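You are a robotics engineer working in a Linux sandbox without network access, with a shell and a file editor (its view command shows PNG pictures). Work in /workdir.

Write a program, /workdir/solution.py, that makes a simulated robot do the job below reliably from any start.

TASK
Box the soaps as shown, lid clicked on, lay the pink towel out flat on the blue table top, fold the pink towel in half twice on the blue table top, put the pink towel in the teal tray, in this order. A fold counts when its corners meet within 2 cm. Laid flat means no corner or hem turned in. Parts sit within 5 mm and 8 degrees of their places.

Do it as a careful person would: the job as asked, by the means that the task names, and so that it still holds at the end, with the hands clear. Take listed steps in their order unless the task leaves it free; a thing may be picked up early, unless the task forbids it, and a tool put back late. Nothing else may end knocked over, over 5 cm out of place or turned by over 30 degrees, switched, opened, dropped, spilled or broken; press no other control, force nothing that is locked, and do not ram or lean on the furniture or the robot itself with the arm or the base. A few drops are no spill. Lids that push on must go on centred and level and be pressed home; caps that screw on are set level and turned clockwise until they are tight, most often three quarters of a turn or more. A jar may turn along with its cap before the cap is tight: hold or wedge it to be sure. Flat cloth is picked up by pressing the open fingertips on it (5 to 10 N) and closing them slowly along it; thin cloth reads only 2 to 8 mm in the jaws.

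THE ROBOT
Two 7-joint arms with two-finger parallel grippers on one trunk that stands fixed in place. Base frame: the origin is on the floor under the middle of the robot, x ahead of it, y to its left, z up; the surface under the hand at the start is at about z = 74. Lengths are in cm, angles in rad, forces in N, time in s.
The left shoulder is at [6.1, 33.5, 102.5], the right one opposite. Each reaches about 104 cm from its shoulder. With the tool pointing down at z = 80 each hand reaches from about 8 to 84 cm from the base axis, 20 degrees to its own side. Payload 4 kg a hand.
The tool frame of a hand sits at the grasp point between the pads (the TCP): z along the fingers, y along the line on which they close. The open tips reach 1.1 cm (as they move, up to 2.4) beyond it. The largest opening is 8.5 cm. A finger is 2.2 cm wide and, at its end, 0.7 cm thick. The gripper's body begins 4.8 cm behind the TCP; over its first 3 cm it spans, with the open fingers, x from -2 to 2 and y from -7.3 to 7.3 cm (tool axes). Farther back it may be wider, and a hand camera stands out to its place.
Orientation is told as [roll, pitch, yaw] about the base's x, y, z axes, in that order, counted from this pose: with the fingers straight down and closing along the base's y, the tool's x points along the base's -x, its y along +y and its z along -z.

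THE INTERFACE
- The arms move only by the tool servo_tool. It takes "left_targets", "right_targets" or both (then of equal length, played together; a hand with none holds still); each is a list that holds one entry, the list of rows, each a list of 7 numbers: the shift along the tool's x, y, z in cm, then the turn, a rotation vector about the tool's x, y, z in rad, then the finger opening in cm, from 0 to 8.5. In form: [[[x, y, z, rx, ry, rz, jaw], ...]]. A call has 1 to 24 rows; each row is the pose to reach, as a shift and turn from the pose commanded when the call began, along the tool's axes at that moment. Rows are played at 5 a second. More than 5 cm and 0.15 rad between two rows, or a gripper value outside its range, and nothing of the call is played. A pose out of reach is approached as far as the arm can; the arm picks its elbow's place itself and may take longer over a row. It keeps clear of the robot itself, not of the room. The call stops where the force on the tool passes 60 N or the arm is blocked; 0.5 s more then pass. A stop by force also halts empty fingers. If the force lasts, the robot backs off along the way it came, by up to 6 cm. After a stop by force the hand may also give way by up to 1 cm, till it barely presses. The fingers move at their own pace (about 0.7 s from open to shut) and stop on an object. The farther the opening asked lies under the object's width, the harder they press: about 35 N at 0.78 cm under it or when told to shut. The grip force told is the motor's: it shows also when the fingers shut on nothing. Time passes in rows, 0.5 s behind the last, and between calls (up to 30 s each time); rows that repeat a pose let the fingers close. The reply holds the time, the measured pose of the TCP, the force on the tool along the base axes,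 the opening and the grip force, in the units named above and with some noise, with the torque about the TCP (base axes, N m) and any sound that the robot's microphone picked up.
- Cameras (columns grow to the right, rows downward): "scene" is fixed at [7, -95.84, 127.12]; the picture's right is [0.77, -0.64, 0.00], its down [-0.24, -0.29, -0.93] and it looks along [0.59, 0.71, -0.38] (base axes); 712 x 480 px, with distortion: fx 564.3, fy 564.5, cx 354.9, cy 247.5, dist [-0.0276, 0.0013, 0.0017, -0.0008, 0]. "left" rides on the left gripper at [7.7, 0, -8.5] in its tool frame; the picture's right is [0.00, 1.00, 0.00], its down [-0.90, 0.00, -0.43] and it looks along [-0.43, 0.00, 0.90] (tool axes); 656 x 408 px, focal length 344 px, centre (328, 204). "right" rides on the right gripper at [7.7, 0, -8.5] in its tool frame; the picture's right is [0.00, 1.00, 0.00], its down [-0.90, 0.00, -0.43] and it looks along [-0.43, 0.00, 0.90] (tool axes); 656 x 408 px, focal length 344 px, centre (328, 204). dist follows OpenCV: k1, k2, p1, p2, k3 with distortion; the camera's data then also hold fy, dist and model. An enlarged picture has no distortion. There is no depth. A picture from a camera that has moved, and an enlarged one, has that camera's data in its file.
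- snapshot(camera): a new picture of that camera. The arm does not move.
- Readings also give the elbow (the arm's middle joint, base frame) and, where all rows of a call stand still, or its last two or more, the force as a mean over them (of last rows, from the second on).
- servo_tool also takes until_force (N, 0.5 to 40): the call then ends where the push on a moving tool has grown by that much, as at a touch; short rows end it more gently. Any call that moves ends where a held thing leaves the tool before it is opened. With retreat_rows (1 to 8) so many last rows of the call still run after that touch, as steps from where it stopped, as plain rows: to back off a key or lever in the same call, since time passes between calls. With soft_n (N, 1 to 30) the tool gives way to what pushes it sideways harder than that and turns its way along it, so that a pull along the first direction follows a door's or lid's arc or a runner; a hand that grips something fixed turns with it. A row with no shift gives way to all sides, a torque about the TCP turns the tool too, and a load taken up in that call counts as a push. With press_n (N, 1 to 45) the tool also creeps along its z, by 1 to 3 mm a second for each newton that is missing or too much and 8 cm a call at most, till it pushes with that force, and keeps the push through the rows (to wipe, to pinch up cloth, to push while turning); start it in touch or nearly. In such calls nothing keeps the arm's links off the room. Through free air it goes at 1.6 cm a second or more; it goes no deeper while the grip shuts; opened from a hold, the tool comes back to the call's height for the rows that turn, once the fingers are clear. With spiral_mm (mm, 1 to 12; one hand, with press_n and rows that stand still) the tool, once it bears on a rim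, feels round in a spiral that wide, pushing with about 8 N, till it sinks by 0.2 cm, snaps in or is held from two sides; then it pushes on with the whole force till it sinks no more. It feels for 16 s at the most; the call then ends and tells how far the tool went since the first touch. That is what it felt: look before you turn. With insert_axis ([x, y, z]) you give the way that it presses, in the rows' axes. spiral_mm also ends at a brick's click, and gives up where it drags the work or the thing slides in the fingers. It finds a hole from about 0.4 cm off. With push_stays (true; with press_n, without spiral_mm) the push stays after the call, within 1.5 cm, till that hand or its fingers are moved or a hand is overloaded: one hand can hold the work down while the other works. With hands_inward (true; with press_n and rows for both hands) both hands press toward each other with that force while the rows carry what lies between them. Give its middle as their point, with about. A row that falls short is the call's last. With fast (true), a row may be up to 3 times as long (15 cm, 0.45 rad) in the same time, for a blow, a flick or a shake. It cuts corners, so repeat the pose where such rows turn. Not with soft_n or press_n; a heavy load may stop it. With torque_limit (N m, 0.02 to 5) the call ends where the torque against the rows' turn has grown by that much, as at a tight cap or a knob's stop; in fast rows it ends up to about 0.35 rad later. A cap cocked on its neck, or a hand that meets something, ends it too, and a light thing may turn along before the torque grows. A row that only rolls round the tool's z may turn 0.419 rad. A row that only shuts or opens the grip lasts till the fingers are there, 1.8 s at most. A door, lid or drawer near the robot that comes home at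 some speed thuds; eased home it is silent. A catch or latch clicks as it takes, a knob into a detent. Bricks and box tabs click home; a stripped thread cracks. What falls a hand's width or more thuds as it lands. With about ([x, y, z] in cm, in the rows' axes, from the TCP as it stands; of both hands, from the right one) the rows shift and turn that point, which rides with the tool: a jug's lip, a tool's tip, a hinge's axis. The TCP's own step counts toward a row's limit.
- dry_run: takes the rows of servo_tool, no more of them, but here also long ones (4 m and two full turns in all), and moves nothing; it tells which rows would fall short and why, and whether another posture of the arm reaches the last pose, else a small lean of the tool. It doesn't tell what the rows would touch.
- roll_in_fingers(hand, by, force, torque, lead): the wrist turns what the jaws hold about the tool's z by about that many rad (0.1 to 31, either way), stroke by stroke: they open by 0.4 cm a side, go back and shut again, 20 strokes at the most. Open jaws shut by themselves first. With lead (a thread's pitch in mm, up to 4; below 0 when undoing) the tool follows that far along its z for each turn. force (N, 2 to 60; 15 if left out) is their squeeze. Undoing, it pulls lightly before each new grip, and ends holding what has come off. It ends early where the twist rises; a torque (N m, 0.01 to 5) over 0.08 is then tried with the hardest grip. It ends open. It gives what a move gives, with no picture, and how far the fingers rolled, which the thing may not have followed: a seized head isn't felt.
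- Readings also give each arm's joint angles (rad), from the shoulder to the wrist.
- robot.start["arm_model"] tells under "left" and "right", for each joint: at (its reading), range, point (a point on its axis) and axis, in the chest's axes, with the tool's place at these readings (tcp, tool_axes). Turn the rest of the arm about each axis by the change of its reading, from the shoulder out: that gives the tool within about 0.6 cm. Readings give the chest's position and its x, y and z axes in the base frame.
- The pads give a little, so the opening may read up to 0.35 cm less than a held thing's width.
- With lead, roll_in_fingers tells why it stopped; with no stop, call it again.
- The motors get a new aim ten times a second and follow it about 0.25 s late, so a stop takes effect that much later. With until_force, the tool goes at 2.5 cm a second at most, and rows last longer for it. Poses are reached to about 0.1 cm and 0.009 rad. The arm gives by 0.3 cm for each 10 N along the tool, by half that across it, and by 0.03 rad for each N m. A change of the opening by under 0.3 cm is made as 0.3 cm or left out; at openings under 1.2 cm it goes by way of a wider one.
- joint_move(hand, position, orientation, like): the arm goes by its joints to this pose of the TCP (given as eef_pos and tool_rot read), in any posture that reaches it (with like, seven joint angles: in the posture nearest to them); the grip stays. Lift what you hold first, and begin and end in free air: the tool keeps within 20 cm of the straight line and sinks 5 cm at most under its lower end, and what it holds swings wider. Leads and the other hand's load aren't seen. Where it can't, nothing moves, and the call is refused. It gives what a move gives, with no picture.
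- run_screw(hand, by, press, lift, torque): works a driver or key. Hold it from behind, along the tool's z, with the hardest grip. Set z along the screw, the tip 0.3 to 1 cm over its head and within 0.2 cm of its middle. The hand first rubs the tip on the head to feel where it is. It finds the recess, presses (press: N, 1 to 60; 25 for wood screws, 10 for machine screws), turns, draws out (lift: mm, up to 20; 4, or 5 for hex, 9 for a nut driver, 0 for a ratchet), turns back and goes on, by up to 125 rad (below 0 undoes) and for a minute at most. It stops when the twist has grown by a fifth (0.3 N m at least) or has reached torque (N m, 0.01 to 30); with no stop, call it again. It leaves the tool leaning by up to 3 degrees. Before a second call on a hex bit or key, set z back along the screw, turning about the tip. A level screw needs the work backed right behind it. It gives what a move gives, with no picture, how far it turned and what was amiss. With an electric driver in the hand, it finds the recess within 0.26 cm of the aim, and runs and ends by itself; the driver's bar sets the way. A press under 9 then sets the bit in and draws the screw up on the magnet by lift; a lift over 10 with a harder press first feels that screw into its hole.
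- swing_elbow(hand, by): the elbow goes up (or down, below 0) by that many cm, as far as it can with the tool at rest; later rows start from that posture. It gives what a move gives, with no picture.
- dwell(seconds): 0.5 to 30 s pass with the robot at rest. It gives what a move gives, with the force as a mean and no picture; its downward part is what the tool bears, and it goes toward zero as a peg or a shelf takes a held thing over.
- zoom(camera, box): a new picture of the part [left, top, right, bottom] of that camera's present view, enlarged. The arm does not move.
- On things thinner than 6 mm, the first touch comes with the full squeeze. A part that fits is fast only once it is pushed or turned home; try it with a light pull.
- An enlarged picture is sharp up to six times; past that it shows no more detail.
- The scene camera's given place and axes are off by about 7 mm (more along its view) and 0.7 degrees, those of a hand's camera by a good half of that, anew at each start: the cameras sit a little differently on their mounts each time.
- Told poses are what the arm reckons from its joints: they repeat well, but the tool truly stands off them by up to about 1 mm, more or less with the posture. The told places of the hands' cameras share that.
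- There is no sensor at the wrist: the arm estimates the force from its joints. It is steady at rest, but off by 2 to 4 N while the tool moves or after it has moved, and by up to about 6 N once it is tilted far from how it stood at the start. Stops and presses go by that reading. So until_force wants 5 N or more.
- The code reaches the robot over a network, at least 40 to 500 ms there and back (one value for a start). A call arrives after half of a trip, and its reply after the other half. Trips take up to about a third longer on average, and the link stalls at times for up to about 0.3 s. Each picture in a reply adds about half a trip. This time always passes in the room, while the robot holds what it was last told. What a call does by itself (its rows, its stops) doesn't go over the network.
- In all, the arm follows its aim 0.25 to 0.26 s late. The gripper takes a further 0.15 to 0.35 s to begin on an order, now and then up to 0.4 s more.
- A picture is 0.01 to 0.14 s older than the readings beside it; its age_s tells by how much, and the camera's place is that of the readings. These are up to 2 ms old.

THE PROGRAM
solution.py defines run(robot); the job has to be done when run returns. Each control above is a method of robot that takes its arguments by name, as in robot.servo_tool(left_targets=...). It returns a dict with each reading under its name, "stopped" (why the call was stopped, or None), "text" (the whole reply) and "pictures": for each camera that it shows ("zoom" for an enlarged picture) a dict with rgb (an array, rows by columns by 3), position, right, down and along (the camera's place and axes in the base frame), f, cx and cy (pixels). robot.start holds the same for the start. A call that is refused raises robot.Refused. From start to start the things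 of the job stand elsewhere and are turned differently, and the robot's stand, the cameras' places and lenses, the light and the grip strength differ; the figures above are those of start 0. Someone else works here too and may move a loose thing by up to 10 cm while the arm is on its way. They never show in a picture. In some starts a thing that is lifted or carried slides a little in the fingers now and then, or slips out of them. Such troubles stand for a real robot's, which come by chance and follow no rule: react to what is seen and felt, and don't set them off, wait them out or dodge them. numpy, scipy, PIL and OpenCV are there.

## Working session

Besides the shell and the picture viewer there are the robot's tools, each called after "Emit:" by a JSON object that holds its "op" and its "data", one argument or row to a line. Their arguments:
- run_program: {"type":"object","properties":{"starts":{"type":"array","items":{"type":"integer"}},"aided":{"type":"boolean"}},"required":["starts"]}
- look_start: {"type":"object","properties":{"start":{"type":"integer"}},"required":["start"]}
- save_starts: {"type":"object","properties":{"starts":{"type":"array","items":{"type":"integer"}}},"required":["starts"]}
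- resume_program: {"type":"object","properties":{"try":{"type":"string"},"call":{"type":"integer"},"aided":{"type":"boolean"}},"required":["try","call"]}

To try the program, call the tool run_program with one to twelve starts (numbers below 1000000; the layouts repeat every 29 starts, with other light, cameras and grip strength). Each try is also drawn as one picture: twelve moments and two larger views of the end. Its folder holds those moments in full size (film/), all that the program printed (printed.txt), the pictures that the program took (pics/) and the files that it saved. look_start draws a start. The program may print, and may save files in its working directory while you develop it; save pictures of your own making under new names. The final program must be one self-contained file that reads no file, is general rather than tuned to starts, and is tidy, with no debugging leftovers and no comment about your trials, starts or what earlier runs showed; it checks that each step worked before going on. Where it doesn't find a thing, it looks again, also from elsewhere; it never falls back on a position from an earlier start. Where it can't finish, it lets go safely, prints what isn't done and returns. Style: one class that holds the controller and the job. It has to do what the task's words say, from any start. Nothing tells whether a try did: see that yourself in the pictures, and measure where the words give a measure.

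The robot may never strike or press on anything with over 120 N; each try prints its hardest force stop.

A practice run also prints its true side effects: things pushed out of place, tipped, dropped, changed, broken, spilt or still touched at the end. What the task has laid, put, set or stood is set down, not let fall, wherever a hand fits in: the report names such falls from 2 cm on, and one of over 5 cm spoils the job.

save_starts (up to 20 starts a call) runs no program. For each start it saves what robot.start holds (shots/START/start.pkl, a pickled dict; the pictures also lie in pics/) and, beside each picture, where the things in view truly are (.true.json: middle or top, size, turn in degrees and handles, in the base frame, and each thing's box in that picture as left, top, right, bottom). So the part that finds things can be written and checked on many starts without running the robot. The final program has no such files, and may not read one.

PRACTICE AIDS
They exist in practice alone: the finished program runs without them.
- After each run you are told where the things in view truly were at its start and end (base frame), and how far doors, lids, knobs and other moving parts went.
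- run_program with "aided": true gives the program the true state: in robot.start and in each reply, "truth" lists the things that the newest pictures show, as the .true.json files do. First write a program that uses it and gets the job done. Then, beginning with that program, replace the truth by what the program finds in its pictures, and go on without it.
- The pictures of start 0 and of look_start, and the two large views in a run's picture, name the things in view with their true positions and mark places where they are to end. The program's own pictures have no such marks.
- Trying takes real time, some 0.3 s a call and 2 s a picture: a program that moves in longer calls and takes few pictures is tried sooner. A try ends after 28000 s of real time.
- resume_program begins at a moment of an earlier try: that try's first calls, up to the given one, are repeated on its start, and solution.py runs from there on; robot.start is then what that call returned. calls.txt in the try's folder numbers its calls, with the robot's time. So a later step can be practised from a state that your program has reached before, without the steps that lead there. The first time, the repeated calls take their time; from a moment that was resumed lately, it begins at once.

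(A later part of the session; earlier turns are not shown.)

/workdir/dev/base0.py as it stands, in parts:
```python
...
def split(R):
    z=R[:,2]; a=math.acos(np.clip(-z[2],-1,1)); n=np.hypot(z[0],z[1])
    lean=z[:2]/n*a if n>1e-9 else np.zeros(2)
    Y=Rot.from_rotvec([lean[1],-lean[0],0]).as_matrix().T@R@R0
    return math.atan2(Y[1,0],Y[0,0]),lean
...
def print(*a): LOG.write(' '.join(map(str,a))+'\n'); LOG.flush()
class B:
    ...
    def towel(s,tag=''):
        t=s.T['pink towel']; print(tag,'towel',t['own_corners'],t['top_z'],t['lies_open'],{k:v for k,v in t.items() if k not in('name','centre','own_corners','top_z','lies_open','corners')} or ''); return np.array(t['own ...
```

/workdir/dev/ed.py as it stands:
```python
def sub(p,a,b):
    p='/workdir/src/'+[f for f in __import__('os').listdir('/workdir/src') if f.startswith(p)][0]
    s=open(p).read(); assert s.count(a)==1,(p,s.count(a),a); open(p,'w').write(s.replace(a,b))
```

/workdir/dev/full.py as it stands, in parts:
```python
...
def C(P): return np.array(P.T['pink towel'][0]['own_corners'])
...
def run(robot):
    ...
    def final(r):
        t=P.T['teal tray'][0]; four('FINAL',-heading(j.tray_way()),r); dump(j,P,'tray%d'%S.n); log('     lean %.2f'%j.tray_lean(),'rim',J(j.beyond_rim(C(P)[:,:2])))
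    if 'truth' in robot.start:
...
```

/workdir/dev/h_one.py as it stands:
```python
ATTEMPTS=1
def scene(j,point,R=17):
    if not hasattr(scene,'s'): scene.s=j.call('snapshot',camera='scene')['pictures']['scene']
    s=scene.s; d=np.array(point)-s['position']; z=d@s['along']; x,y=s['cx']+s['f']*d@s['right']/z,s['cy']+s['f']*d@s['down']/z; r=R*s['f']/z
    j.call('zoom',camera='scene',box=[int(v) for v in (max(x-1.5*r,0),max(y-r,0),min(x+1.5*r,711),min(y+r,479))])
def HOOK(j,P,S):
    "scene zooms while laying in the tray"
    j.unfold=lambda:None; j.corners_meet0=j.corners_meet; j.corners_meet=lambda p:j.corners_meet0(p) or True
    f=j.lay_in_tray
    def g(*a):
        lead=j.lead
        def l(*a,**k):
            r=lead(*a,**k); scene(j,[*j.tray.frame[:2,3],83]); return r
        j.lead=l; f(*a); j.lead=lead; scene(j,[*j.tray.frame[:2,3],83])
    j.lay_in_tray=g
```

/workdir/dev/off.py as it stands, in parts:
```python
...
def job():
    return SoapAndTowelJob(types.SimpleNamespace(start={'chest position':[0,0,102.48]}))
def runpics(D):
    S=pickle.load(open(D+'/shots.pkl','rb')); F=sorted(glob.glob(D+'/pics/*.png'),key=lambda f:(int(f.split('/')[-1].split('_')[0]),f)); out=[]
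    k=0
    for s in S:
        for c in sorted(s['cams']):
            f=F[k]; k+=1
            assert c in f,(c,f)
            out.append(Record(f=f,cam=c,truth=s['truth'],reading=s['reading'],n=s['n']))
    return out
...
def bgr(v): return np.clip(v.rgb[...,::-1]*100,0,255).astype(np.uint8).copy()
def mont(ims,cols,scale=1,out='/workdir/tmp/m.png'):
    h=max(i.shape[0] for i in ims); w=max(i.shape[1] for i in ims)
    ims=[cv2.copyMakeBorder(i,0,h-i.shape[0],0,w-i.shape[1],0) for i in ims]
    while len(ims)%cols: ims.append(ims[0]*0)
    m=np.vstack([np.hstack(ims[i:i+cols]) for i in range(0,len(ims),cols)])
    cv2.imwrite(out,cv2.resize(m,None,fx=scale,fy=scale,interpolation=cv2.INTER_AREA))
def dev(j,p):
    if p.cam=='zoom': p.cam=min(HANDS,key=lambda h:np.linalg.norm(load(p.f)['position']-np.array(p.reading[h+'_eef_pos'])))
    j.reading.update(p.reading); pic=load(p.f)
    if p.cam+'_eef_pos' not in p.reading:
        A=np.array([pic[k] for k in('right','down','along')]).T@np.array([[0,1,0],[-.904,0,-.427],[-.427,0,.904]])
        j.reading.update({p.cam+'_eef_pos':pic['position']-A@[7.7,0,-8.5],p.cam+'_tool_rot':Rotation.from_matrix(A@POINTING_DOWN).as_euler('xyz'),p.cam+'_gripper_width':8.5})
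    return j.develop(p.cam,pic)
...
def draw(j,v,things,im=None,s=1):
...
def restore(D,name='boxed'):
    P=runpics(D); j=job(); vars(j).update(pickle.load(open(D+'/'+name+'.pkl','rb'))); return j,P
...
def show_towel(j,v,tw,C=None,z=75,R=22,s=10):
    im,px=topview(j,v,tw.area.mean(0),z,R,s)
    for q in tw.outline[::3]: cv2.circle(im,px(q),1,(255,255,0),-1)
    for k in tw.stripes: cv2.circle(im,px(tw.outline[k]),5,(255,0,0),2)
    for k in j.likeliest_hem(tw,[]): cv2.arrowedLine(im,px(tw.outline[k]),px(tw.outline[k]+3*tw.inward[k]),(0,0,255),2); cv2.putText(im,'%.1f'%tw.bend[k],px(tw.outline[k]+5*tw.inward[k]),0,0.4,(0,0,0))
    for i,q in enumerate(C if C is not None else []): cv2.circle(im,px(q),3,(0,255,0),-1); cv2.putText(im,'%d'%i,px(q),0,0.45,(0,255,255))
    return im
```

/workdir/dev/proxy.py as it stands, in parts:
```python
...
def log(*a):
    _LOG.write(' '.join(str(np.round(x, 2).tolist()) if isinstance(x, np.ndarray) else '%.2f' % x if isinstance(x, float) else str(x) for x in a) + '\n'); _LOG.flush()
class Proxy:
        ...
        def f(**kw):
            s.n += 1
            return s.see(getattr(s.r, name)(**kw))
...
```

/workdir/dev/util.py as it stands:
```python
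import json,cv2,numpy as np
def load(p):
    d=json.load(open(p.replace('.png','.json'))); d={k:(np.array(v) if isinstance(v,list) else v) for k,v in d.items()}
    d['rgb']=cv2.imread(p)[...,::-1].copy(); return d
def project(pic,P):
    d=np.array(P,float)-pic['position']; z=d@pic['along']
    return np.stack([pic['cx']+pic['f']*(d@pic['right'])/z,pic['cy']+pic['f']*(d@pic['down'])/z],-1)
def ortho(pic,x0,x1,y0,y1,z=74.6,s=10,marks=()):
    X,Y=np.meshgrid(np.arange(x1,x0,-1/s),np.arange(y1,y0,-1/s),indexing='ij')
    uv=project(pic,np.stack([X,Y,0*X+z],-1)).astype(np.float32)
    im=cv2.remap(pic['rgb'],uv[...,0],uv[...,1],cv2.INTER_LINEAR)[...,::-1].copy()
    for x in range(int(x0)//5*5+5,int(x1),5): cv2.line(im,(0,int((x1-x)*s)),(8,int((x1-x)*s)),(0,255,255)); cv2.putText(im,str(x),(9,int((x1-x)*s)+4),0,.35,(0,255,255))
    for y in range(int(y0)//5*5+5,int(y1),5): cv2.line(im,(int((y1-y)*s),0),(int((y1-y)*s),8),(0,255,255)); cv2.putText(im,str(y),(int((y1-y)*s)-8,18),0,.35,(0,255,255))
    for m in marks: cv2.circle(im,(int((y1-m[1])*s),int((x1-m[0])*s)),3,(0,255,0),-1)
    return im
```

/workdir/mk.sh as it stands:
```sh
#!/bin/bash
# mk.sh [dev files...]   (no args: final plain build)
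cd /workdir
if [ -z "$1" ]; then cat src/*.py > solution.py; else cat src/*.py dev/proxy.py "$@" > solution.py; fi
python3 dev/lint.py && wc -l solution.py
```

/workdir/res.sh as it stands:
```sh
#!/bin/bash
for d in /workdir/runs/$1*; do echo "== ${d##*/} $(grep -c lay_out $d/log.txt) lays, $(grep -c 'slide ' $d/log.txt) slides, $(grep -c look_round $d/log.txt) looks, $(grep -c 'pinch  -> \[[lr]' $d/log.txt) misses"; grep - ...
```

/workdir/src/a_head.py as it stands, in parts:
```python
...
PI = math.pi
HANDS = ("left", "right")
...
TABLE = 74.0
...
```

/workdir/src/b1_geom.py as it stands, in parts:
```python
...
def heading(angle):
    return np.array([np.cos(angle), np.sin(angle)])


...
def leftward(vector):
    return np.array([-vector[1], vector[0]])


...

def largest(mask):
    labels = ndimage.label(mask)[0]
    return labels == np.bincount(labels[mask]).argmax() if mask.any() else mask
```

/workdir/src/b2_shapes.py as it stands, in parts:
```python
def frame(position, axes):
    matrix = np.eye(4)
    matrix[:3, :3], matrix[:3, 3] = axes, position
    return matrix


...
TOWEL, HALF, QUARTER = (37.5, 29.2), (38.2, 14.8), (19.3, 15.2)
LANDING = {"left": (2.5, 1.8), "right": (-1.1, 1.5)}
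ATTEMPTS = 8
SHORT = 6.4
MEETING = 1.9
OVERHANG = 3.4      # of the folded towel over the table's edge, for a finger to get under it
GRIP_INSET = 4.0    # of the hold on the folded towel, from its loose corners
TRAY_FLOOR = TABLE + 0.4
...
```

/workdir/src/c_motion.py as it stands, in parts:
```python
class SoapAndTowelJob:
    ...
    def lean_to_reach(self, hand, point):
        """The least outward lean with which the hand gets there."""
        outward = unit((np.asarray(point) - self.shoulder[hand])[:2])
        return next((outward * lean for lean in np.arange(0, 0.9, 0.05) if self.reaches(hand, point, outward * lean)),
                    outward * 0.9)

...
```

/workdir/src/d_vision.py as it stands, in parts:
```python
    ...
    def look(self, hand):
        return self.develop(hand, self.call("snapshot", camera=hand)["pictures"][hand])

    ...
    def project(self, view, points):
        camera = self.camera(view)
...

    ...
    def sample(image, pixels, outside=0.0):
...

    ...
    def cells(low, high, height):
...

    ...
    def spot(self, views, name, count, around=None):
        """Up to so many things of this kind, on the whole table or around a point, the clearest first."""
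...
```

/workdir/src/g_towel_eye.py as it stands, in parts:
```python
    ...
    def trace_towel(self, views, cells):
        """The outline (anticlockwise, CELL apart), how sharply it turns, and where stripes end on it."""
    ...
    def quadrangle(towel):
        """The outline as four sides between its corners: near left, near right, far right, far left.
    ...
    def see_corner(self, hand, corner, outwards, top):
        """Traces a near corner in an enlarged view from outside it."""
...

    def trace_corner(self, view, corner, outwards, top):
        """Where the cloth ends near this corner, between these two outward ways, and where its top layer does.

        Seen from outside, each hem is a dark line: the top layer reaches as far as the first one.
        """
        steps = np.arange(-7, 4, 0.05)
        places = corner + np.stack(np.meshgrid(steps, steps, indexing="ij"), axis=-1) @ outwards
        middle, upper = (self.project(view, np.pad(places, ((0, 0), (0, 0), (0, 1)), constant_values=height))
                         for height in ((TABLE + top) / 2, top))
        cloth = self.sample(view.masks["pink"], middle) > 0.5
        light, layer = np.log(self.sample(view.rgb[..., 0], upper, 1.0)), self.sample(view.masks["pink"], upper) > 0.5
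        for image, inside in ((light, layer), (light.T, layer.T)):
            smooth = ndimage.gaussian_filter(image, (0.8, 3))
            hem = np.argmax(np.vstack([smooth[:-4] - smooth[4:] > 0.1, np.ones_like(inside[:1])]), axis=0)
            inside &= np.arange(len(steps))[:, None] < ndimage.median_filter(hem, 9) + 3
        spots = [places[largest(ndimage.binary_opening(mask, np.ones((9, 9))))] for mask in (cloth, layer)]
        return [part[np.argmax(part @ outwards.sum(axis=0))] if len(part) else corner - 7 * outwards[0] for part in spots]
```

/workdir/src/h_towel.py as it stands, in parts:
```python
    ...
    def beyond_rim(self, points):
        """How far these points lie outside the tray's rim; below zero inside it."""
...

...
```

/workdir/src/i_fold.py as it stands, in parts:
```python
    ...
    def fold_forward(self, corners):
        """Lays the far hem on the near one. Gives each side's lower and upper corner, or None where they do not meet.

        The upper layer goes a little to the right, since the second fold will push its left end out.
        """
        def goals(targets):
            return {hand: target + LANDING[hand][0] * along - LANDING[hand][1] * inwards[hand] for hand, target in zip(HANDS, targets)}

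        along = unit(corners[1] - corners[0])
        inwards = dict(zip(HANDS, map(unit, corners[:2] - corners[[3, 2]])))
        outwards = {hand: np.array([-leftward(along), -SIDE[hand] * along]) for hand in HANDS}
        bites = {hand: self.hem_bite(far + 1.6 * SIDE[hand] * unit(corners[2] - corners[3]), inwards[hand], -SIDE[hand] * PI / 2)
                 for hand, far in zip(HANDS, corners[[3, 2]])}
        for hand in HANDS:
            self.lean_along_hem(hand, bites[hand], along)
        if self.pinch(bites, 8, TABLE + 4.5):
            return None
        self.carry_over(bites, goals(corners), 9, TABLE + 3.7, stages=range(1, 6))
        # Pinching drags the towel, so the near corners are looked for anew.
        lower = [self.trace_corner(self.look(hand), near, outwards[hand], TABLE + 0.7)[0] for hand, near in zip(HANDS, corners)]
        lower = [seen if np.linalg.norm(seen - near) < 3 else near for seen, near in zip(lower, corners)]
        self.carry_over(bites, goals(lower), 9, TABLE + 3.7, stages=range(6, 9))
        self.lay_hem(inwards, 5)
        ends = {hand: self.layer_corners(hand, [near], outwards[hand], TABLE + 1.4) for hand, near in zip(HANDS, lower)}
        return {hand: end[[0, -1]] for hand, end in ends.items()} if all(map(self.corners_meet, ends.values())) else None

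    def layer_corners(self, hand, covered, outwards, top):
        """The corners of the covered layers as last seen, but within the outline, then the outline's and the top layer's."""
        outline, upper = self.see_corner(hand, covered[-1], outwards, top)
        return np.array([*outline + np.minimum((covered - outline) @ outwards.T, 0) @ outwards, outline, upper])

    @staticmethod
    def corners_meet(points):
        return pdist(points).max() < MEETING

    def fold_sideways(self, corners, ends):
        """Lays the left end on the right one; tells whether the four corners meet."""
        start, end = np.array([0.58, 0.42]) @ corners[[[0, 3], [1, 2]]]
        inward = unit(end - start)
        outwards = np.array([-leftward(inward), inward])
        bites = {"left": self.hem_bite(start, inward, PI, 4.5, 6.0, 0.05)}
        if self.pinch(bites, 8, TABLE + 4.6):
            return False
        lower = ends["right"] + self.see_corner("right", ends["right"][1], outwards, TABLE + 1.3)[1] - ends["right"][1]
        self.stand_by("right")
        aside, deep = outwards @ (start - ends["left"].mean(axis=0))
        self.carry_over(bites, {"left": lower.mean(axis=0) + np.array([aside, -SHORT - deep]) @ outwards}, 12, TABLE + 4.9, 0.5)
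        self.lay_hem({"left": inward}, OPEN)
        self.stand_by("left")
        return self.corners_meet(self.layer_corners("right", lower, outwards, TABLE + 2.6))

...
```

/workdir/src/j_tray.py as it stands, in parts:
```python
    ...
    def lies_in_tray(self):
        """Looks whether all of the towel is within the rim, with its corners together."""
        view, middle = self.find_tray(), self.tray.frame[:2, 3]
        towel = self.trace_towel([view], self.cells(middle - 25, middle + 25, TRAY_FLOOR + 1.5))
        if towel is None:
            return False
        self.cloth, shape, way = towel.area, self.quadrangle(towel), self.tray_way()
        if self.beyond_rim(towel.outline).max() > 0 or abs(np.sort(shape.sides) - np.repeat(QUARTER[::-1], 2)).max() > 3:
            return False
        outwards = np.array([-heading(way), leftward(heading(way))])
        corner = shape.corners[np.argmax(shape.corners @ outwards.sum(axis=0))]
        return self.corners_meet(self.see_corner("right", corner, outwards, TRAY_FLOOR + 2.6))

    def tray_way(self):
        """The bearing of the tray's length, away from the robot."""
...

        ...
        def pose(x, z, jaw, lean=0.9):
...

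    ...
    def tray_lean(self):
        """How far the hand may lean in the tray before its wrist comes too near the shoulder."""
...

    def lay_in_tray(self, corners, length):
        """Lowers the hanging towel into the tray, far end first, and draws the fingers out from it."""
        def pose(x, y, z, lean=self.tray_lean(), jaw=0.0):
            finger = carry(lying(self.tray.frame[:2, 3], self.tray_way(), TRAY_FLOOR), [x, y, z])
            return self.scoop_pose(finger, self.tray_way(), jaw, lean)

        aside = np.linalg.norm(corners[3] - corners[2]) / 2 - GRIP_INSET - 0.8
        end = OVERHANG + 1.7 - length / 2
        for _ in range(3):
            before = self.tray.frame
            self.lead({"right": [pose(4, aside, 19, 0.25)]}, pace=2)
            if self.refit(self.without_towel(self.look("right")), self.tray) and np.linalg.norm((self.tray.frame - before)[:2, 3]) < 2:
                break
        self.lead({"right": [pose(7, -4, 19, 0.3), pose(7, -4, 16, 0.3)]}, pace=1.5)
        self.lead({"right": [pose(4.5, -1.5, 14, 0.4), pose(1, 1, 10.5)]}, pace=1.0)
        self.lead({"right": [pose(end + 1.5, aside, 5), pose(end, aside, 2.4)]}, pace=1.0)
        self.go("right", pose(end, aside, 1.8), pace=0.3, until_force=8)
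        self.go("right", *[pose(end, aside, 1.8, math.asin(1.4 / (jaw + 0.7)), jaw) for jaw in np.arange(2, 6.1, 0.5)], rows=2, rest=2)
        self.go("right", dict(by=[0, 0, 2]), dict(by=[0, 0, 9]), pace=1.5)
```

```bash
cd /workdir; cat > tmp/e.py <<'E'
exec(open('/workdir/dev/ed.py').read())
sub('b2','{"left": (2.5, 1.8), "right": (-1.1, 1.5)}','{"left": (2.4, 1.35), "right": (-1.1, 1.6)}')
sub('b2','MEETING = 1.9','MEETING = 1.85')
sub('b1','''def largest(mask):
    labels = ndimage.label(mask)[0]
    return labels == np.bincount(labels[mask]).argmax() if mask.any() else mask
''','''def largest(mask, within=True):
    """The connected patch of the mask that has the most cells in this region."""
    labels = ndimage.label(mask)[0]
    counted = labels[mask & within]
    return labels == (np.bincount(counted).argmax() if len(counted) else -1)


def outermost(points, way):
    return points[np.argmax(points @ way)]
''')
s=open('/workdir/src/g_towel_eye.py').read()
k=s.index('    def trace_corner(')
s=s[:k]+'''    def trace_corner(self, view, corner, outwards, top):
        """The places that the cloth covers near this corner, between these two outward ways, and its top layer's corner.

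        Seen from outside, each hem is a dark line: the top layer reaches as far as the first ones.
        """
        offsets = np.mgrid[-7:4:0.05, -7:4:0.05].transpose(1, 2, 0)
        places = corner + offsets @ outwards
        middle, upper = (self.project(view, np.pad(places + slant @ outwards, ((0, 0), (0, 0), (0, 1)), constant_values=height))
                         for slant, height in zip(HEM_SLANTS, ((TABLE + top) / 2, top)))
        cloth, layer = (self.sample(view.masks["pink"], pixels) > 0.5 for pixels in (middle, upper))
        light = np.log(self.sample(view.rgb[..., 0], upper, 1.0))
        for image, inside in ((light, layer), (light.T, layer.T)):
            smooth = ndimage.gaussian_filter(image, (0.8, 3))
            inside[3:-1] &= smooth[:-4] - smooth[4:] < 0.07
        cloth, layer = (np.vstack([corner - 7 * outwards.sum(axis=0), places[largest(ndimage.binary_opening(mask, np.ones((9, 9))), within)]])
                        for mask, within in ((cloth, True), (layer, offsets.max(axis=-1) < -5)))
        return cloth, outermost(layer, outwards.sum(axis=0))

    def layer_corners(self, hand, corner, outwards, top, covered=()):
        """The corners of the covered layers as last seen, but within the outline, then those that stand out, then the top one."""
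        cloth, upper = self.see_corner(hand, corner, outwards, top)
        return np.array([cloth[np.linalg.norm(cloth - point, axis=1).argmin()] for point in covered]
                        + [outermost(cloth, heading(angle) @ outwards) for angle in (0.35, PI / 2 - 0.35)] + [upper])

    @staticmethod
    def corners_meet(points):
        return pdist(points).max() < MEETING
'''
open('/workdir/src/g_towel_eye.py','w').write(s)
sub('b2','MEETING = 1.85\n','MEETING = 1.85\nHEM_SLANTS = np.array([[0, 0.15], [-0.2, 0]])\n')
sub('i_','''    def layer_corners(self, hand, covered, outwards, top):
        """The corners of the covered layers as last seen, but within the outline, then the outline's and the top layer's."""
        outline, upper = self.see_corner(hand, covered[-1], outwards, top)
        return np.array([*outline + np.minimum((covered - outline) @ outwards.T, 0) @ outwards, outline, upper])

    @staticmethod
    def corners_meet(points):
        return pdist(points).max() < MEETING

''','')
sub('i_','''        lower = [self.trace_corner(self.look(hand), near, outwards[hand], TABLE + 0.7)[0] for hand, near in zip(HANDS, corners)]
''','''        lower = [outermost(self.trace_corner(self.look(hand), near, outwards[hand], TABLE + 0.7)[0], outwards[hand].sum(axis=0))
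                 for hand, near in zip(HANDS, corners)]
''')
sub('i_','self.layer_corners(hand, [near], outwards[hand], TABLE + 1.4)','self.layer_corners(hand, near, outwards[hand], TABLE + 1.4, [near])')
sub('i_','self.layer_corners("right", lower, outwards, TABLE + 2.6)','self.layer_corners("right", lower[1], outwards, TABLE + 2.6, lower)')
sub('j_','''        self.cloth, shape, way = towel.area, self.quadrangle(towel), self.tray_way()
        if self.beyond_rim(towel.outline).max() > 0 or abs(np.sort(shape.sides) - np.repeat(QUARTER[::-1], 2)).max() > 3:
            return False
        outwards = np.array([-heading(way), leftward(heading(way))])
        corner = shape.corners[np.argmax(shape.corners @ outwards.sum(axis=0))]
        return self.corners_meet(self.see_corner("right", corner, outwards, TRAY_FLOOR + 2.6))
''','''        self.cloth, way = towel.area, heading(self.tray_way())
        if self.beyond_rim(towel.outline).max() > 0 or not 0.78 < len(towel.area) / np.prod(QUARTER) < 1.2:
            return False
        outwards = np.array([-way, leftward(way)])
        corner = outermost(towel.outline, outwards.sum(axis=0))
        return self.corners_meet(self.layer_corners("right", corner, outwards, TRAY_FLOOR + 2.6))
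''')
sub('j_','/ 2 - GRIP_INSET - 0.8','/ 2 - GRIP_INSET + 0.3')
sub('j_','pose(1, 1, 10.5)','pose(1, 1.2, 10.5)')
sub('j_','pose(end + 1.5, aside, 5)','pose(end + 1.5, aside - 0.7, 5)')
s=open('/workdir/dev/full.py').read()
s=s.replace("log('     lean %.2f'%j.tray_lean(),","log('  area %.2f lean %.2f'%(len(j.cloth)/np.prod(QUARTER),j.tray_lean()),")
open('/workdir/dev/full.py','w').write(s)
E
python3 tmp/e.py; sed -i 's/"^FLAT\\|/"^FLAT\\|^  area\\|/' res.sh
cat > tmp/a.py <<'E'
exec(open('/workdir/dev/off.py').read())
D=pickle.load(open('/workdir/tmp/tc2.pkl','rb')); j=job(); rng=np.random.default_rng(0); E={k:[] for k in 'HQF'}
for o in D:
    j.mount=o.mount; j.see_corner=lambda h,c,ow,top:j.trace_corner(o.v,c,ow,top)
    P=j.layer_corners('',o.c0,o.axes,74.05+0.65*len(o.C)+0.4*(o.kind=='F'),[] if o.kind=='F' else o.c0+(o.C[:len(o.C)//2]+rng.normal(0,.15,(len(o.C)//2,2)))@o.axes)
    E[o.kind].append(pdist(P).max()-pdist(o.C).max())
for k in E: print(k,np.percentile(E[k],[0,5,16,50,84,95,100]).round(1))
E
python3 tmp/a.py; sed -i 's/; j.corners_meet0=j.corners_meet; j.corners_meet=lambda p:j.corners_meet0(p) or True//' dev/h_one.py; ./mk.sh dev/full.py dev/h_one.py
```

```text
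H [-0.4 -0.1 -0.   0.1  0.3  0.4  0.4]
Q [-0.5 -0.3 -0.1  0.   0.2  0.3  0.4]
F [-2.6 -2.2 -1.3 -0.2  0.1  0.1  0.2]
1814 solution.py
```

Emit:
{"op": "run_program", "data": {
  "starts": [0,4,5,6,7,9,10,12],
  "aided": true
}}

```text
start 0: the program ran to its end; ended at 675 s after 293 calls; force stops 0; side effects: none; picture: runs/053_start0/film.png
truly, at the start (base frame, cm): soap dish middle [67.8, 25.9, 75.1], turned -103.0 degrees; drain grid middle [50.3, 19.4, 75.4], turned -13.0 degrees; green soap middle [47.5, 38.4, 75.2], turned 36.0 degrees; green soap middle [67.4, 51.5, 75.2], turned 69.0 degrees; soap dish lid middle [88.0, 28.2, 75.4], turned -82.0 degrees; pink towel middle [65.4, 0.3, 76.0], its own corners [[75.4, 0.8, 74.3], [66.3, -9.4, 74.3], [63.8, -14.6, 76.1], [66.5, 12.7, 75.1]], 32% lying open; blue table top top [74.2, 2.0, 74.0], turned -90.0 degrees; towel tray top [58.8, -32.3, 74.4], turned -78.0 degrees
truly, at the end (base frame, cm): soap dish middle [56.3, 36.0, 75.1], turned -180.0 degrees; soap dish lid middle [56.3, 36.0, 76.6], turned -180.0 degrees; pink towel middle [57.4, -32.5, 75.8], its own corners [[50.2, -25.8, 77.3], [49.2, -25.7, 74.7], [49.5, -26.2, 75.3], [48.6, -25.9, 75.7]], 26% lying open; blue table top top [74.2, 2.0, 74.0], turned -90.0 degrees; towel tray top [58.8, -32.3, 74.4], turned -78.0 degrees; teal tray middle [58.8, -32.3, 75.7], turned -78.0 degrees
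Stopped: the towel's corners do not stay together
Not done: put the towel in the tray

start 4: the program ran to its end; ended at 331 s after 179 calls; force stops 0; side effects: none; picture: runs/053_start4/film.png
truly, at the start (base frame, cm): soap dish middle [58.4, 38.5, 75.1], turned 85.0 degrees; drain grid middle [48.0, 31.6, 75.4], turned -75.0 degrees; green soap middle [50.4, 18.1, 75.2], turned 6.0 degrees; green soap middle [42.3, 6.9, 75.2], turned -55.0 degrees; soap dish lid middle [78.7, 24.5, 75.4], turned -73.0 degrees; pink towel middle [49.7, -5.9, 76.0], its own corners [[57.9, 0.1, 74.5], [56.3, -13.7, 74.3], [58.8, -17.5, 74.8], [40.4, 3.7, 75.0]], 32% lying open; blue table top top [69.2, -3.0, 74.0], turned -90.0 degrees; towel tray top [53.1, -41.2, 74.4], turned -63.0 degrees; leaflet middle [84.2, -10.6, 87.3], turned -82.0 degrees; teal tray middle [53.1, -41.2, 75.7], turned -63.0 degrees
truly, at the end (base frame, cm): soap dish middle [58.5, 38.5, 75.1], turned 85.0 degrees; soap dish lid middle [58.5, 38.5, 76.6], turned 85.0 degrees; pink towel middle [45.1, 5.3, 74.7], its own corners [[38.2, 24.3, 74.3], [38.1, -13.0, 74.7], [38.6, -13.2, 75.1], [37.7, 22.6, 75.5]], 50% lying open; blue table top top [69.2, -3.0, 74.0], turned -90.0 degrees; towel tray top [53.1, -41.2, 74.4], turned -63.0 degrees; teal tray middle [53.1, -41.2, 75.7], turned -63.0 degrees
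Stopped: the towel's corners do not stay together
Not done: fold the towel in half twice; put the towel in the tray

start 5: the program ran to its end; ended at 374 s after 171 calls; force stops 0; side effects: none; picture: runs/053_start5/film.png
truly, at the start (base frame, cm): soap dish middle [69.2, 38.5, 75.1], turned -84.0 degrees; drain grid middle [53.7, 24.1, 75.4], turned -86.0 degrees; green soap middle [45.1, 32.1, 75.2], turned -138.0 degrees; green soap middle [63.8, 22.3, 75.2], turned -166.0 degrees; soap dish lid middle [81.0, 22.6, 75.4], turned 102.0 degrees; pink towel middle [58.2, -5.1, 76.1], its own corners [[67.8, -2.4, 74.3], [62.2, -14.2, 74.3], [61.4, -19.4, 74.5], [54.4, 6.9, 75.8]], 31% lying open; blue table top top [74.2, -3.0, 74.0], turned -90.0 degrees; towel tray top [67.6, -31.6, 74.4], turned -93.0 degrees
truly, at the end (base frame, cm): soap dish middle [69.6, 38.5, 75.1], turned -85.0 degrees; soap dish lid middle [69.6, 38.5, 76.6], turned 95.0 degrees; pink towel middle [56.8, 4.3, 74.3], its own corners [[41.6, 22.6, 74.3], [43.2, -15.1, 74.7], [70.6, -13.8, 74.3], [71.2, 23.3, 74.6]], 100% lying open; blue table top top [74.2, -3.0, 74.0], turned -90.0 degrees; towel tray top [67.6, -31.6, 74.4], turned -93.0 degrees; teal tray middle [67.6, -31.6, 75.7], turned -93.0 degrees
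Stopped: the towel's corners do not stay together
Not done: fold the towel in half twice; put the towel in the tray

start 6: the program ran to its end; ended at 376 s after 212 calls; force stops 0; side effects: none; picture: runs/053_start6/film.png
truly, at the start (base frame, cm): soap dish middle [57.6, 24.2, 75.1], turned -101.0 degrees; drain grid middle [45.4, 24.2, 75.4], turned -96.0 degrees; green soap middle [41.5, 36.2, 75.2], turned 97.0 degrees; green soap middle [38.6, 26.1, 75.2], turned 96.0 degrees; soap dish lid middle [71.3, 29.7, 75.4], turned -132.0 degrees; pink towel middle [57.8, -6.4, 76.2], its own corners [[67.4, -3.8, 74.5], [61.8, -15.5, 74.3], [61.1, -20.6, 74.5], [54.7, 5.4, 76.2]], 30% lying open; blue table top top [69.2, -3.0, 74.0], turned -90.0 degrees; towel tray top [54.0, -41.7, 74.4], turned -60.0 degrees; leaflet middle [85.7, -1.6, 87.3], turned -85.0 degrees; teal tray middle [54.0, -41.7, 75.7], turned -60.0 degrees
truly, at the end (base frame, cm): soap dish middle [51.2, 35.8, 75.1], turned 180.0 degrees; soap dish lid middle [51.2, 35.8, 76.6], turned 180.0 degrees; pink towel middle [45.3, 3.7, 74.6], its own corners [[37.8, 22.5, 74.3], [39.1, -15.0, 74.6], [39.3, -15.0, 75.1], [37.2, 21.0, 75.4]], 51% lying open; blue table top top [69.2, -3.0, 74.0], turned -90.0 degrees; towel tray top [54.0, -41.7, 74.4], turned -60.0 degrees; teal tray middle [54.0, -41.7, 75.7], turned -60.0 degrees
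Stopped: the towel's corners do not stay together
Not done: fold the towel in half twice; put the towel in the tray

start 7: the program ran to its end; ended at 250 s after 119 calls; force stops 0; side effects: none; picture: runs/053_start7/film.png
truly, at the start (base frame, cm): soap dish middle [58.5, 30.8, 75.1], turned -96.0 degrees; drain grid middle [48.9, 22.8, 75.4], turned -98.0 degrees; green soap middle [40.9, 37.2, 75.2], turned 11.0 degrees; green soap middle [39.8, 9.8, 75.2], turned -95.0 degrees; soap dish lid middle [81.4, 30.8, 75.4], turned -63.0 degrees; pink towel middle [53.1, -2.7, 76.0], its own corners [[62.4, -0.2, 74.4], [57.2, -12.0, 74.3], [58.2, -15.5, 75.3], [49.7, 8.7, 75.0]], 28% lying open; blue table top top [69.2, 2.0, 74.0], turned -90.0 degrees; towel tray top [50.3, -30.6, 74.4], turned -83.0 degrees; teal tray middle [50.3, -30.6, 75.7], turned -83.0 degrees; leaflet middle [85.2, -2.2, 87.3], turned -80.0 degrees
truly, at the end (base frame, cm): soap dish middle [58.5, 30.8, 75.1], turned -96.0 degrees; drain grid middle [58.6, 30.7, 75.8], turned -96.0 degrees; green soap middle [58.7, 34.1, 76.1], turned 84.0 degrees; green soap middle [58.1, 27.4, 76.1], turned -97.0 degrees; soap dish lid middle [91.2, 32.2, 75.4], turned -62.0 degrees; pink towel middle [53.1, -2.7, 76.0], its own corners [[62.4, -0.2, 74.4], [57.2, -12.0, 74.3], [58.2, -15.5, 75.3], [49.7, 8.7, 75.0]], 28% lying open; blue table top top [69.2, 2.0, 74.0], turned -90.0 degrees; towel tray top [50.3, -30.6, 74.4], turned -83.0 degrees; teal tray middle [50.3, -30.6, 75.7], turned -83.0 degrees
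Stopped: the lid does not sit in its place
Not done: box the soaps; lay the towel out flat; fold the towel in half twice; put the towel in the tray

start 9: the program ran to its end; ended at 540 s after 269 calls; force stops 0; side effects: none; picture: runs/053_start9/film.png
truly, at the start (base frame, cm): soap dish middle [39.7, 35.8, 75.1], turned 21.0 degrees; drain grid middle [44.3, 48.7, 75.4], turned 164.0 degrees; green soap middle [52.1, 15.9, 75.2], turned -117.0 degrees; green soap middle [37.4, 24.8, 75.2], turned -71.0 degrees; soap dish lid middle [58.7, 29.7, 75.4], turned 82.0 degrees; pink towel middle [44.4, -2.0, 76.0], its own corners [[54.1, -3.6, 74.3], [43.9, -11.8, 74.3], [41.9, -16.2, 74.5], [46.7, 8.7, 75.7]], 30% lying open; blue table top top [64.2, 2.0, 74.0], turned -90.0 degrees; towel tray top [53.7, -32.5, 74.4], turned -73.0 degrees
truly, at the end (base frame, cm): soap dish middle [39.7, 35.8, 75.1], turned 20.0 degrees; soap dish lid middle [39.7, 35.8, 76.6], turned 20.0 degrees; pink towel middle [53.0, -31.8, 75.8], its own corners [[43.3, -27.5, 75.9], [43.3, -27.2, 75.3], [43.2, -26.7, 74.7], [43.4, -26.2, 76.1]], 26% lying open; blue table top top [64.2, 2.0, 74.0], turned -90.0 degrees; towel tray top [53.7, -32.5, 74.4], turned -73.0 degrees; teal tray middle [53.7, -32.5, 75.7], turned -73.0 degrees

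start 10: the program ran to its end; ended at 524 s after 261 calls; force stops 0; side effects: none; picture: runs/053_start10/film.png
truly, at the start (base frame, cm): soap dish middle [49.9, 9.6, 75.1], turned 175.0 degrees; drain grid middle [43.2, 29.6, 75.4], turned 52.0 degrees; green soap middle [38.1, 41.1, 75.2], turned -5.0 degrees; green soap middle [34.0, 12.2, 75.2], turned -77.0 degrees; soap dish lid middle [68.5, 29.1, 75.4], turned -77.0 degrees; pink towel middle [54.6, -10.9, 76.0], its own corners [[64.3, -8.4, 74.3], [58.9, -20.2, 74.3], [60.9, -23.4, 75.3], [47.5, 0.6, 75.6]], 31% lying open; blue table top top [64.2, -8.0, 74.0], turned -90.0 degrees; towel tray top [50.7, -44.8, 74.4], turned -93.0 degrees; leaflet middle [80.3, -9.8, 87.3], turned -90.0 degrees; teal tray middle [50.7, -44.8, 75.7], turned -93.0 degrees
truly, at the end (base frame, cm): soap dish middle [46.3, 35.7, 75.1], turned -180.0 degrees; soap dish lid middle [46.3, 35.7, 76.6], turned 0.0 degrees; pink towel middle [50.4, -43.8, 75.8], its own corners [[43.1, -35.8, 77.0], [42.9, -36.1, 74.8], [42.9, -35.9, 75.4], [42.6, -35.8, 76.0]], 25% lying open; blue table top top [64.2, -8.0, 74.0], turned -90.0 degrees; towel tray top [50.7, -44.8, 74.4], turned -93.0 degrees; teal tray middle [50.7, -44.8, 75.7], turned -93.0 degrees

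start 12: the program ran to its end; ended at 420 s after 231 calls; force stops 0; side effects: none; picture: runs/053_start12/film.png
truly, at the start (base frame, cm): soap dish middle [65.5, 40.0, 75.1], turned -88.0 degrees; drain grid middle [49.5, 37.3, 75.4], turned -93.0 degrees; green soap middle [52.3, 54.3, 75.2], turned 109.0 degrees; green soap middle [46.6, 25.6, 75.2], turned 39.0 degrees; soap dish lid middle [76.7, 45.8, 75.4], turned 78.0 degrees; pink towel middle [58.8, 10.5, 76.1], its own corners [[67.1, 15.8, 74.3], [63.0, 2.2, 74.3], [64.7, -2.4, 76.2], [53.7, 20.8, 75.6]], 29% lying open; blue table top top [74.2, 7.0, 74.0], turned -90.0 degrees; towel tray top [59.9, -27.5, 74.4], turned -116.0 degrees; teal tray middle [59.9, -27.5, 75.7], turned -116.0 degrees
truly, at the end (base frame, cm): soap dish middle [56.1, 42.5, 75.1], turned 179.0 degrees; soap dish lid middle [56.1, 42.5, 76.6], turned 0.0 degrees; pink towel middle [47.0, 11.1, 74.7], its own corners [[39.0, 28.3, 75.1], [40.4, -7.4, 75.4], [40.1, -7.3, 74.4], [39.6, 29.8, 74.4]], 51% lying open; blue table top top [74.2, 7.0, 74.0], turned -90.0 degrees; towel tray top [59.9, -27.5, 74.4], turned -116.0 degrees; teal tray middle [59.9, -27.5, 75.7], turned -116.0 degrees; orange tub middle [51.2, -75.5, 76.0], turned -90.0 degrees
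Stopped: the towel's corners do not stay together
Not done: fold the towel in half twice; put the towel in the tray
```

```bash
cd /workdir; ./res.sh 053 "^EDGE"; C=2 W=220 python3 - <<'E'
import os
exec(open('/workdir/dev/off.py').read())
ims=[];w=300
for D in sorted(glob.glob('/workdir/runs/053*')):
    F=sorted(glob.glob(D+'/pics/*.png'),key=lambda f:int(f.split('/')[-1].split('_')[0]))
    Z=[f for f in F if 'zoom' in f and load(f)['position'][2]>108 and abs(load(f)['position'][1])>60]
    if not Z: continue
    last=[f for f in F[F.index(Z[-1]):] if 'right' in f][:1]
    ims+=[cv2.resize(cv2.imread(f),(w,w*2//3),interpolation=cv2.INTER_AREA) for f in (Z+last)[-2:]]; cv2.putText(ims[-1],D[-7:],(3,14),0,0.5,(255,255,255))
mont(ims,6)
E
```

```text
== 053_start0 1 lays, 1 slides, 1 looks, 0 misses
FLAT open 1.00 top 74.80 t 438
HALF True gaps [1.6,1.1] est [1.8,1.1] L,R [[-0.5,-1.5],[1.0,0.4]] crept [[0.4,0.3],[0.1,-0.4]]
QUARTER True gap 1.24 est [1.5] o/u/l [[-0.4,-1.2],[0.6,-0.6],[-0.4,-1.0]] z [2.6,1.3,0.9,0.3]
EDGE  gap 1.04 est [] o/u/l [[-0.6,-0.6],[0.4,-0.3],[-0.2,-0.7]] z [2.4,0.9,0.5,-0.3]
FINAL False gap 1.60 est [6.8] o/u/l [[-1.0,-0.3],[0.6,-0.1],[-0.2,-0.6]] z [3.3,1.7,1.3,0.7]
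  area 0.90 lean 0.60 rim [-2.8,-2.5,-3.1,-2.6]
END 05:17:54 674.80 1030 steps 3
== 053_start10 1 lays, 0 slides, 1 looks, 0 misses
FLAT open 1.00 top 75.00 t 315
HALF True gaps [1.5,0.2] est [1.7,0.4] L,R [[-0.7,-1.3],[-0.2,0.1]] crept [[0.3,-0.1],[0.4,-0.3]]
QUARTER True gap 1.20 est [1.0] o/u/l [[-0.8,-0.2],[0.4,-0.1],[-0.1,0.2]] z [2.1,1.5,1.0,0.4]
EDGE  gap 1.10 est [] o/u/l [[-0.7,0.1],[0.4,0.2],[0.1,0.3]] z [2.1,1.1,0.5,-0.6]
FINAL True gap 0.50 est [0.5] o/u/l [[-0.2,0.3],[0.3,0.3],[0.0,0.2]] z [3.0,2.0,1.4,0.8]
  area 0.92 lean 0.43 rim [-2.5,-2.8,-2.6,-2.5]
END 05:16:05 524.40 966 steps 4
== 053_start12 2 lays, 1 slides, 0 looks, 0 misses
FLAT open 0.99 top 74.80 t 366
HALF True gaps [1.6,0.3] est [1.8,0.6] L,R [[-0.6,-1.5],[0.3,-0.1]] crept [[-0.7,-0.1],[0.6,-0.2]]
UNF shape
END 05:12:00 420.10 723 steps 2
== 053_start4 1 lays, 2 slides, 0 looks, 0 misses
FLAT open 1.00 top 74.90 t 283
HALF False gaps [1.8,0.5] est [2.1] L,R [[-0.5,-1.7],[0.5,-0.2]] crept [[-0.1,0.1],[0.7,-0.2]]
END 05:08:51 331.00 532 steps 2
== 053_start5 1 lays, 1 slides, 1 looks, 1 misses
FLAT open 1.00 top 74.90 t 340
HALF False gaps [29.6,27.4] est [] L,R [[29.6,-1.0],[27.4,-0.3]] crept [[0.4,0.3],[-0.1,0.3]]
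END 05:09:50 374.20 540 steps 2
== 053_start6 1 lays, 0 slides, 1 looks, 0 misses
FLAT open 1.00 top 75.00 t 329
HALF False gaps [1.6,0.2] est [1.9] L,R [[-0.7,-1.5],[0.2,-0.0]] crept [[-0.6,-0.1],[0.1,-0.0]]
END 05:10:16 375.90 617 steps 2
== 053_start7 0 lays, 1 slides, 6 looks, 0 misses
END 05:04:51 249.50 298 steps 0
== 053_start9 2 lays, 0 slides, 1 looks, 0 misses
FLAT open 1.00 top 74.60 t 342
HALF True gaps [1.6,0.5] est [1.5,0.6] L,R [[0.4,-1.5],[0.5,-0.2]] crept [[0.5,0.2],[0.3,-0.2]]
QUARTER True gap 1.56 est [1.0] o/u/l [[-0.7,-0.3],[0.4,-1.4],[0.2,-0.6]] z [1.8,1.5,1.0,0.3]
EDGE  gap 1.50 est [] o/u/l [[-0.7,0.0],[0.3,-1.1],[0.4,-0.6]] z [1.4,0.9,0.4,-0.3]
FINAL True gap 1.30 est [0.6] o/u/l [[-0.3,0.4],[0.1,-0.8],[0.1,-0.5]] z [2.1,1.9,1.3,0.7]
  area 0.95 lean 0.52 rim [-3.2,-2.9,-2.4,-2.0]
END 05:17:05 539.50 1025 steps 4
```

View /workdir/tmp/m.png

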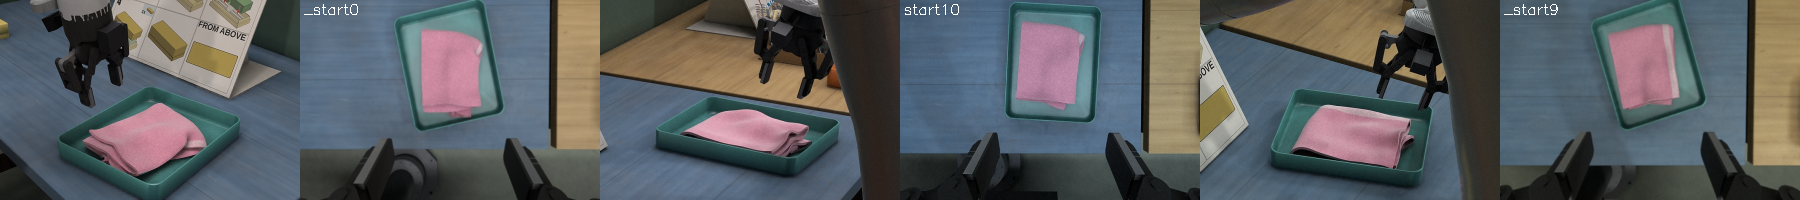

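```bash
cd /workdir; cut -c1-200 runs/053_start7/log.txt; tail -8 runs/053_start12/log.txt | cut -c1-330; grep -B3 -A1 "pinch  -> \[[lr]" runs/053_start5/log.txt | cut -c1-300; cat > tmp/a.py <<'E'
exec(open('/workdir/dev/off.py').read())
j,P=restore('/workdir/runs/053_start7','end'); ims=[]
print(j.table,j.leaflet[:3,3],[(t.kind,t.frame[:3,3].round(1)) for t in j.loose+[j.dish]])
V=[dev(j,p) for p in P[-2:]]
ims+=[draw(j,v,[]) for v in V]
print([(t.frame[:2,3],t.match) for k in('dish','lid') for t in j.spot(V,k,2)])
j,P=restore('/workdir/runs/053_start0','end'); ims.append(bgr(dev(j,[p for p in P if p.cam=='zoom'][-1])))
j,P=restore('/workdir/runs/053_start12','end'); ims.append(bgr(dev(j,P[-1])))
mont(ims,4,0.7)
E
python3 tmp/a.py
```

```text
#1 8s settle_posture left [44,26.00,104] -> None 
#2 17s settle_posture right [44,-26.00,104] -> None 
#35 80s install grid [0,0,0.40] -> None 
#50 104s install soap [3.30,0,0.90] -> None 
#67 135s install soap [-3.30,0,0.90] -> None 
 #72 144s look_round  -> None 
 #89 181s slide lid(73.97,30.65,74.00 y117.1 t0 m1.00 v1.00) -> None 
 #101 201s look_round  -> None 
 #105 211s look_round  -> None 
 #109 221s look_round  -> None 
 #113 231s look_round  -> None 
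 #117 242s look_round  -> None 
DUMP end call 119
END 05:04:51 249.50 298 steps 0
#210 389s pinch  -> [] l [67.6,28.7,77.4,4.7] w0.23 r [67.1,-6.0,77.6,1.6] w0.27
HALF True gaps [1.6,0.3] est [1.8,0.6] L,R [[-0.6,-1.5],[0.3,-0.1]] crept [[-0.7,-0.1],[0.6,-0.2]]
#229 416s see_towel 75.10 -> towel 
      TRUE [[39.0,28.3,75.1],[40.4,-7.4,75.4],[40.1,-7.3,74.4],[39.6,29.8,74.4]] top 76.2 open 0.51
#229 416s quadrangle towel -> {corners=[[39.1, 29.9], [39.2, -7.2], [54.4, -8.3], [54.3, 30.4]] gaps=[0.2, 0.0, 0.6, 0.5] stray=2.89 bends=[1.5, 3.1, 1.3, 1.4] sides=[37.1, 15.2, 38.8, 15.1]} 
UNF shape
DUMP end call 231
END 05:12:00 420.10 723 steps 2
#160 340s quadrangle towel -> {corners=[[41.1, 22.2], [43.3, -15.7], [72.4, -14.1], [71.3, 24.2]] gaps=[0.2, 0.3, 0.3, 0.6] stray=0.94 bends=[1.4, 1.4, 1.4, 1.3] sides=[38.0, 29.1, 38.4, 30.2]} 
FLAT open 1.00 top 74.90 t 340
DUMP flat1 call 160
#169 367s pinch  -> [right] l [69.2,22.5,86.6,4.8] w4.00 r [70.3,-13.0,86.3,1.6] w4.00
HALF False gaps [29.6,27.4] est [] L,R [[29.6,-1.0],[27.4,-0.3]] crept [[0.4,0.3],[-0.1,0.3]]
namespace(near=np.float64(34.25), left=np.float64(61.75), right=np.float64(-69.25)) [76.625 -4.    74.   ] [('dish', array([58.5, 30.8, 74. ]))]
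[(array([58.52332227, 30.76444831]), 0.9939393939393939)]
```

View /workdir/tmp/m.png

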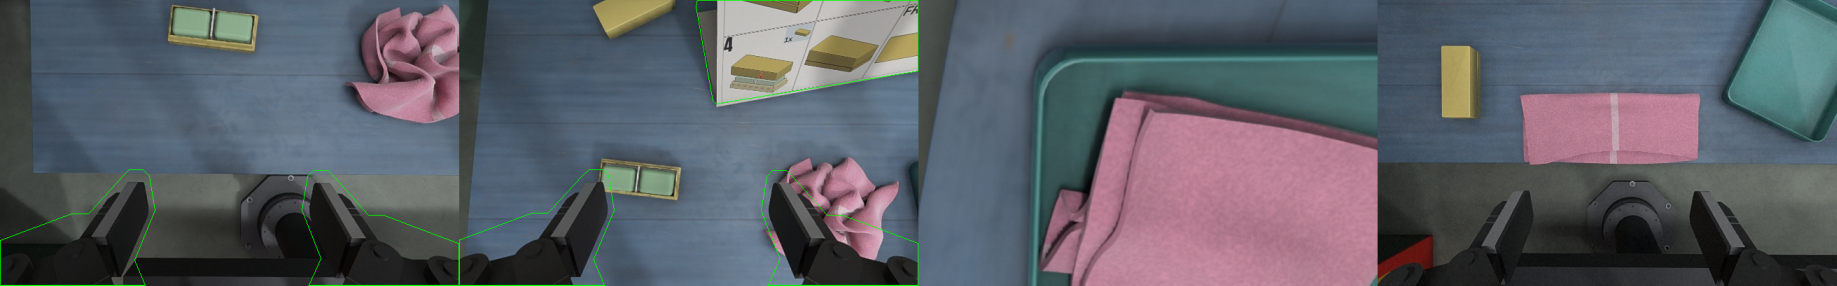

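```bash
cd /workdir; cat > tmp/a.py <<'E'
exec(open('/workdir/dev/off.py').read())
j,P=restore('/workdir/runs/053_start7','end'); ims=[]
for p in P:
    if 60<p.n<102: print(p.n,p.cam,np.round(p.reading['left_eef_pos'],1),[(t['centre'],t['yaw']) for t in p.truth if 'lid' in t['name']])
for x in (85,88,91,94,97): print(x,j.lean_to_reach('left',[x,32,74+2.8+7]),j.lean_to_reach('left',[x,10,74+2.8+7]),j.lean_to_reach('left',[x,55,74+2.8+7]))
j,P=restore('/workdir/runs/053_start12','end'); v=dev(j,P[-1])
for oh in (0,3):
    tw=j.trace_towel([v],j.cells((j.table.near-oh,-60),(j.table.near+52,j.table.left),75.1)); q=j.quadrangle(tw); print(j.table.near,q.stray,q.sides); ims.append(show_towel(j,v,tw))
mont(ims,2)
E
python3 tmp/a.py; sed -n 76,92p runs/053_start7/calls.txt | tr '\n' ';'
```

```text
67 left [58.5 30.8 83.5] [([81.4, 30.8, 75.4], -63.0)]
70 left [ 37.1  27.9 103.9] [([81.4, 30.8, 75.4], -63.0)]
72 left [ 58.8  22.  106.9] [([81.4, 30.8, 75.4], -63.0)]
74 left [ 54.6   4.1 107. ] [([81.4, 30.8, 75.4], -63.0)]
76 left [58.6 30.7 83.4] [([81.4, 30.8, 75.4], -63.0)]
79 left [ 54.7   4.  107. ] [([81.4, 30.8, 75.4], -63.0)]
81 left [ 60.2  30.8 107.1] [([81.4, 30.8, 75.4], -63.0)]
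92 left [ 54.8   4.  107. ] [([91.2, 32.2, 75.4], -62.0)]
94 left [74.  30.6 83.5] [([91.2, 32.2, 75.4], -62.0)]
97 left [ 60.2  30.6 103.9] [([91.2, 32.2, 75.4], -62.0)]
99 left [ 37.2  27.9 104. ] [([91.2, 32.2, 75.4], -62.0)]
101 left [ 58.6  22.1 106.9] [([91.2, 32.2, 75.4], -62.0)]
85 [ 0.29995929 -0.00494229] [ 0.38362209 -0.11328764] [0.38567903 0.10607395]
88 [ 0.39994962 -0.00634841] [ 0.48091678 -0.13681759] [0.48332255 0.12805982]
91 [ 0.49994139 -0.00765517] [ 0.57860592 -0.15879291] [0.5813122  0.14858038]
94 [ 0.59993439 -0.00887275] [ 0.67663201 -0.17935752] [0.67959707 0.16777311]
97 [ 0.69992843 -0.01000998] [ 0.82338105 -0.21105367] [0.77813462 0.18575931]
39.25 2.8887360658975756 [37.06063684 15.16073694 38.77947806 15.1486359 ]
39.25 0.9943422137243796 [37.74832662 14.19759191 38.80744821 15.23604439]
76 154.7 s snapshot;77 156.1 s servo_tool;78 160.1 s servo_tool;79 160.3 s snapshot;80 162.9 s servo_tool;81 163.2 s snapshot;82 166.4 s servo_tool;83 167.8 s servo_tool;84 169.8 s servo_tool;85 172.1 s servo_tool;86 174.3 s servo_tool;87 176.6 s servo_tool;88 179.4 s servo_tool;89 180.6 s servo_tool;90 181.8 s servo_tool;91 184.7 s servo_tool;92 185.0 s snapshot;
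```

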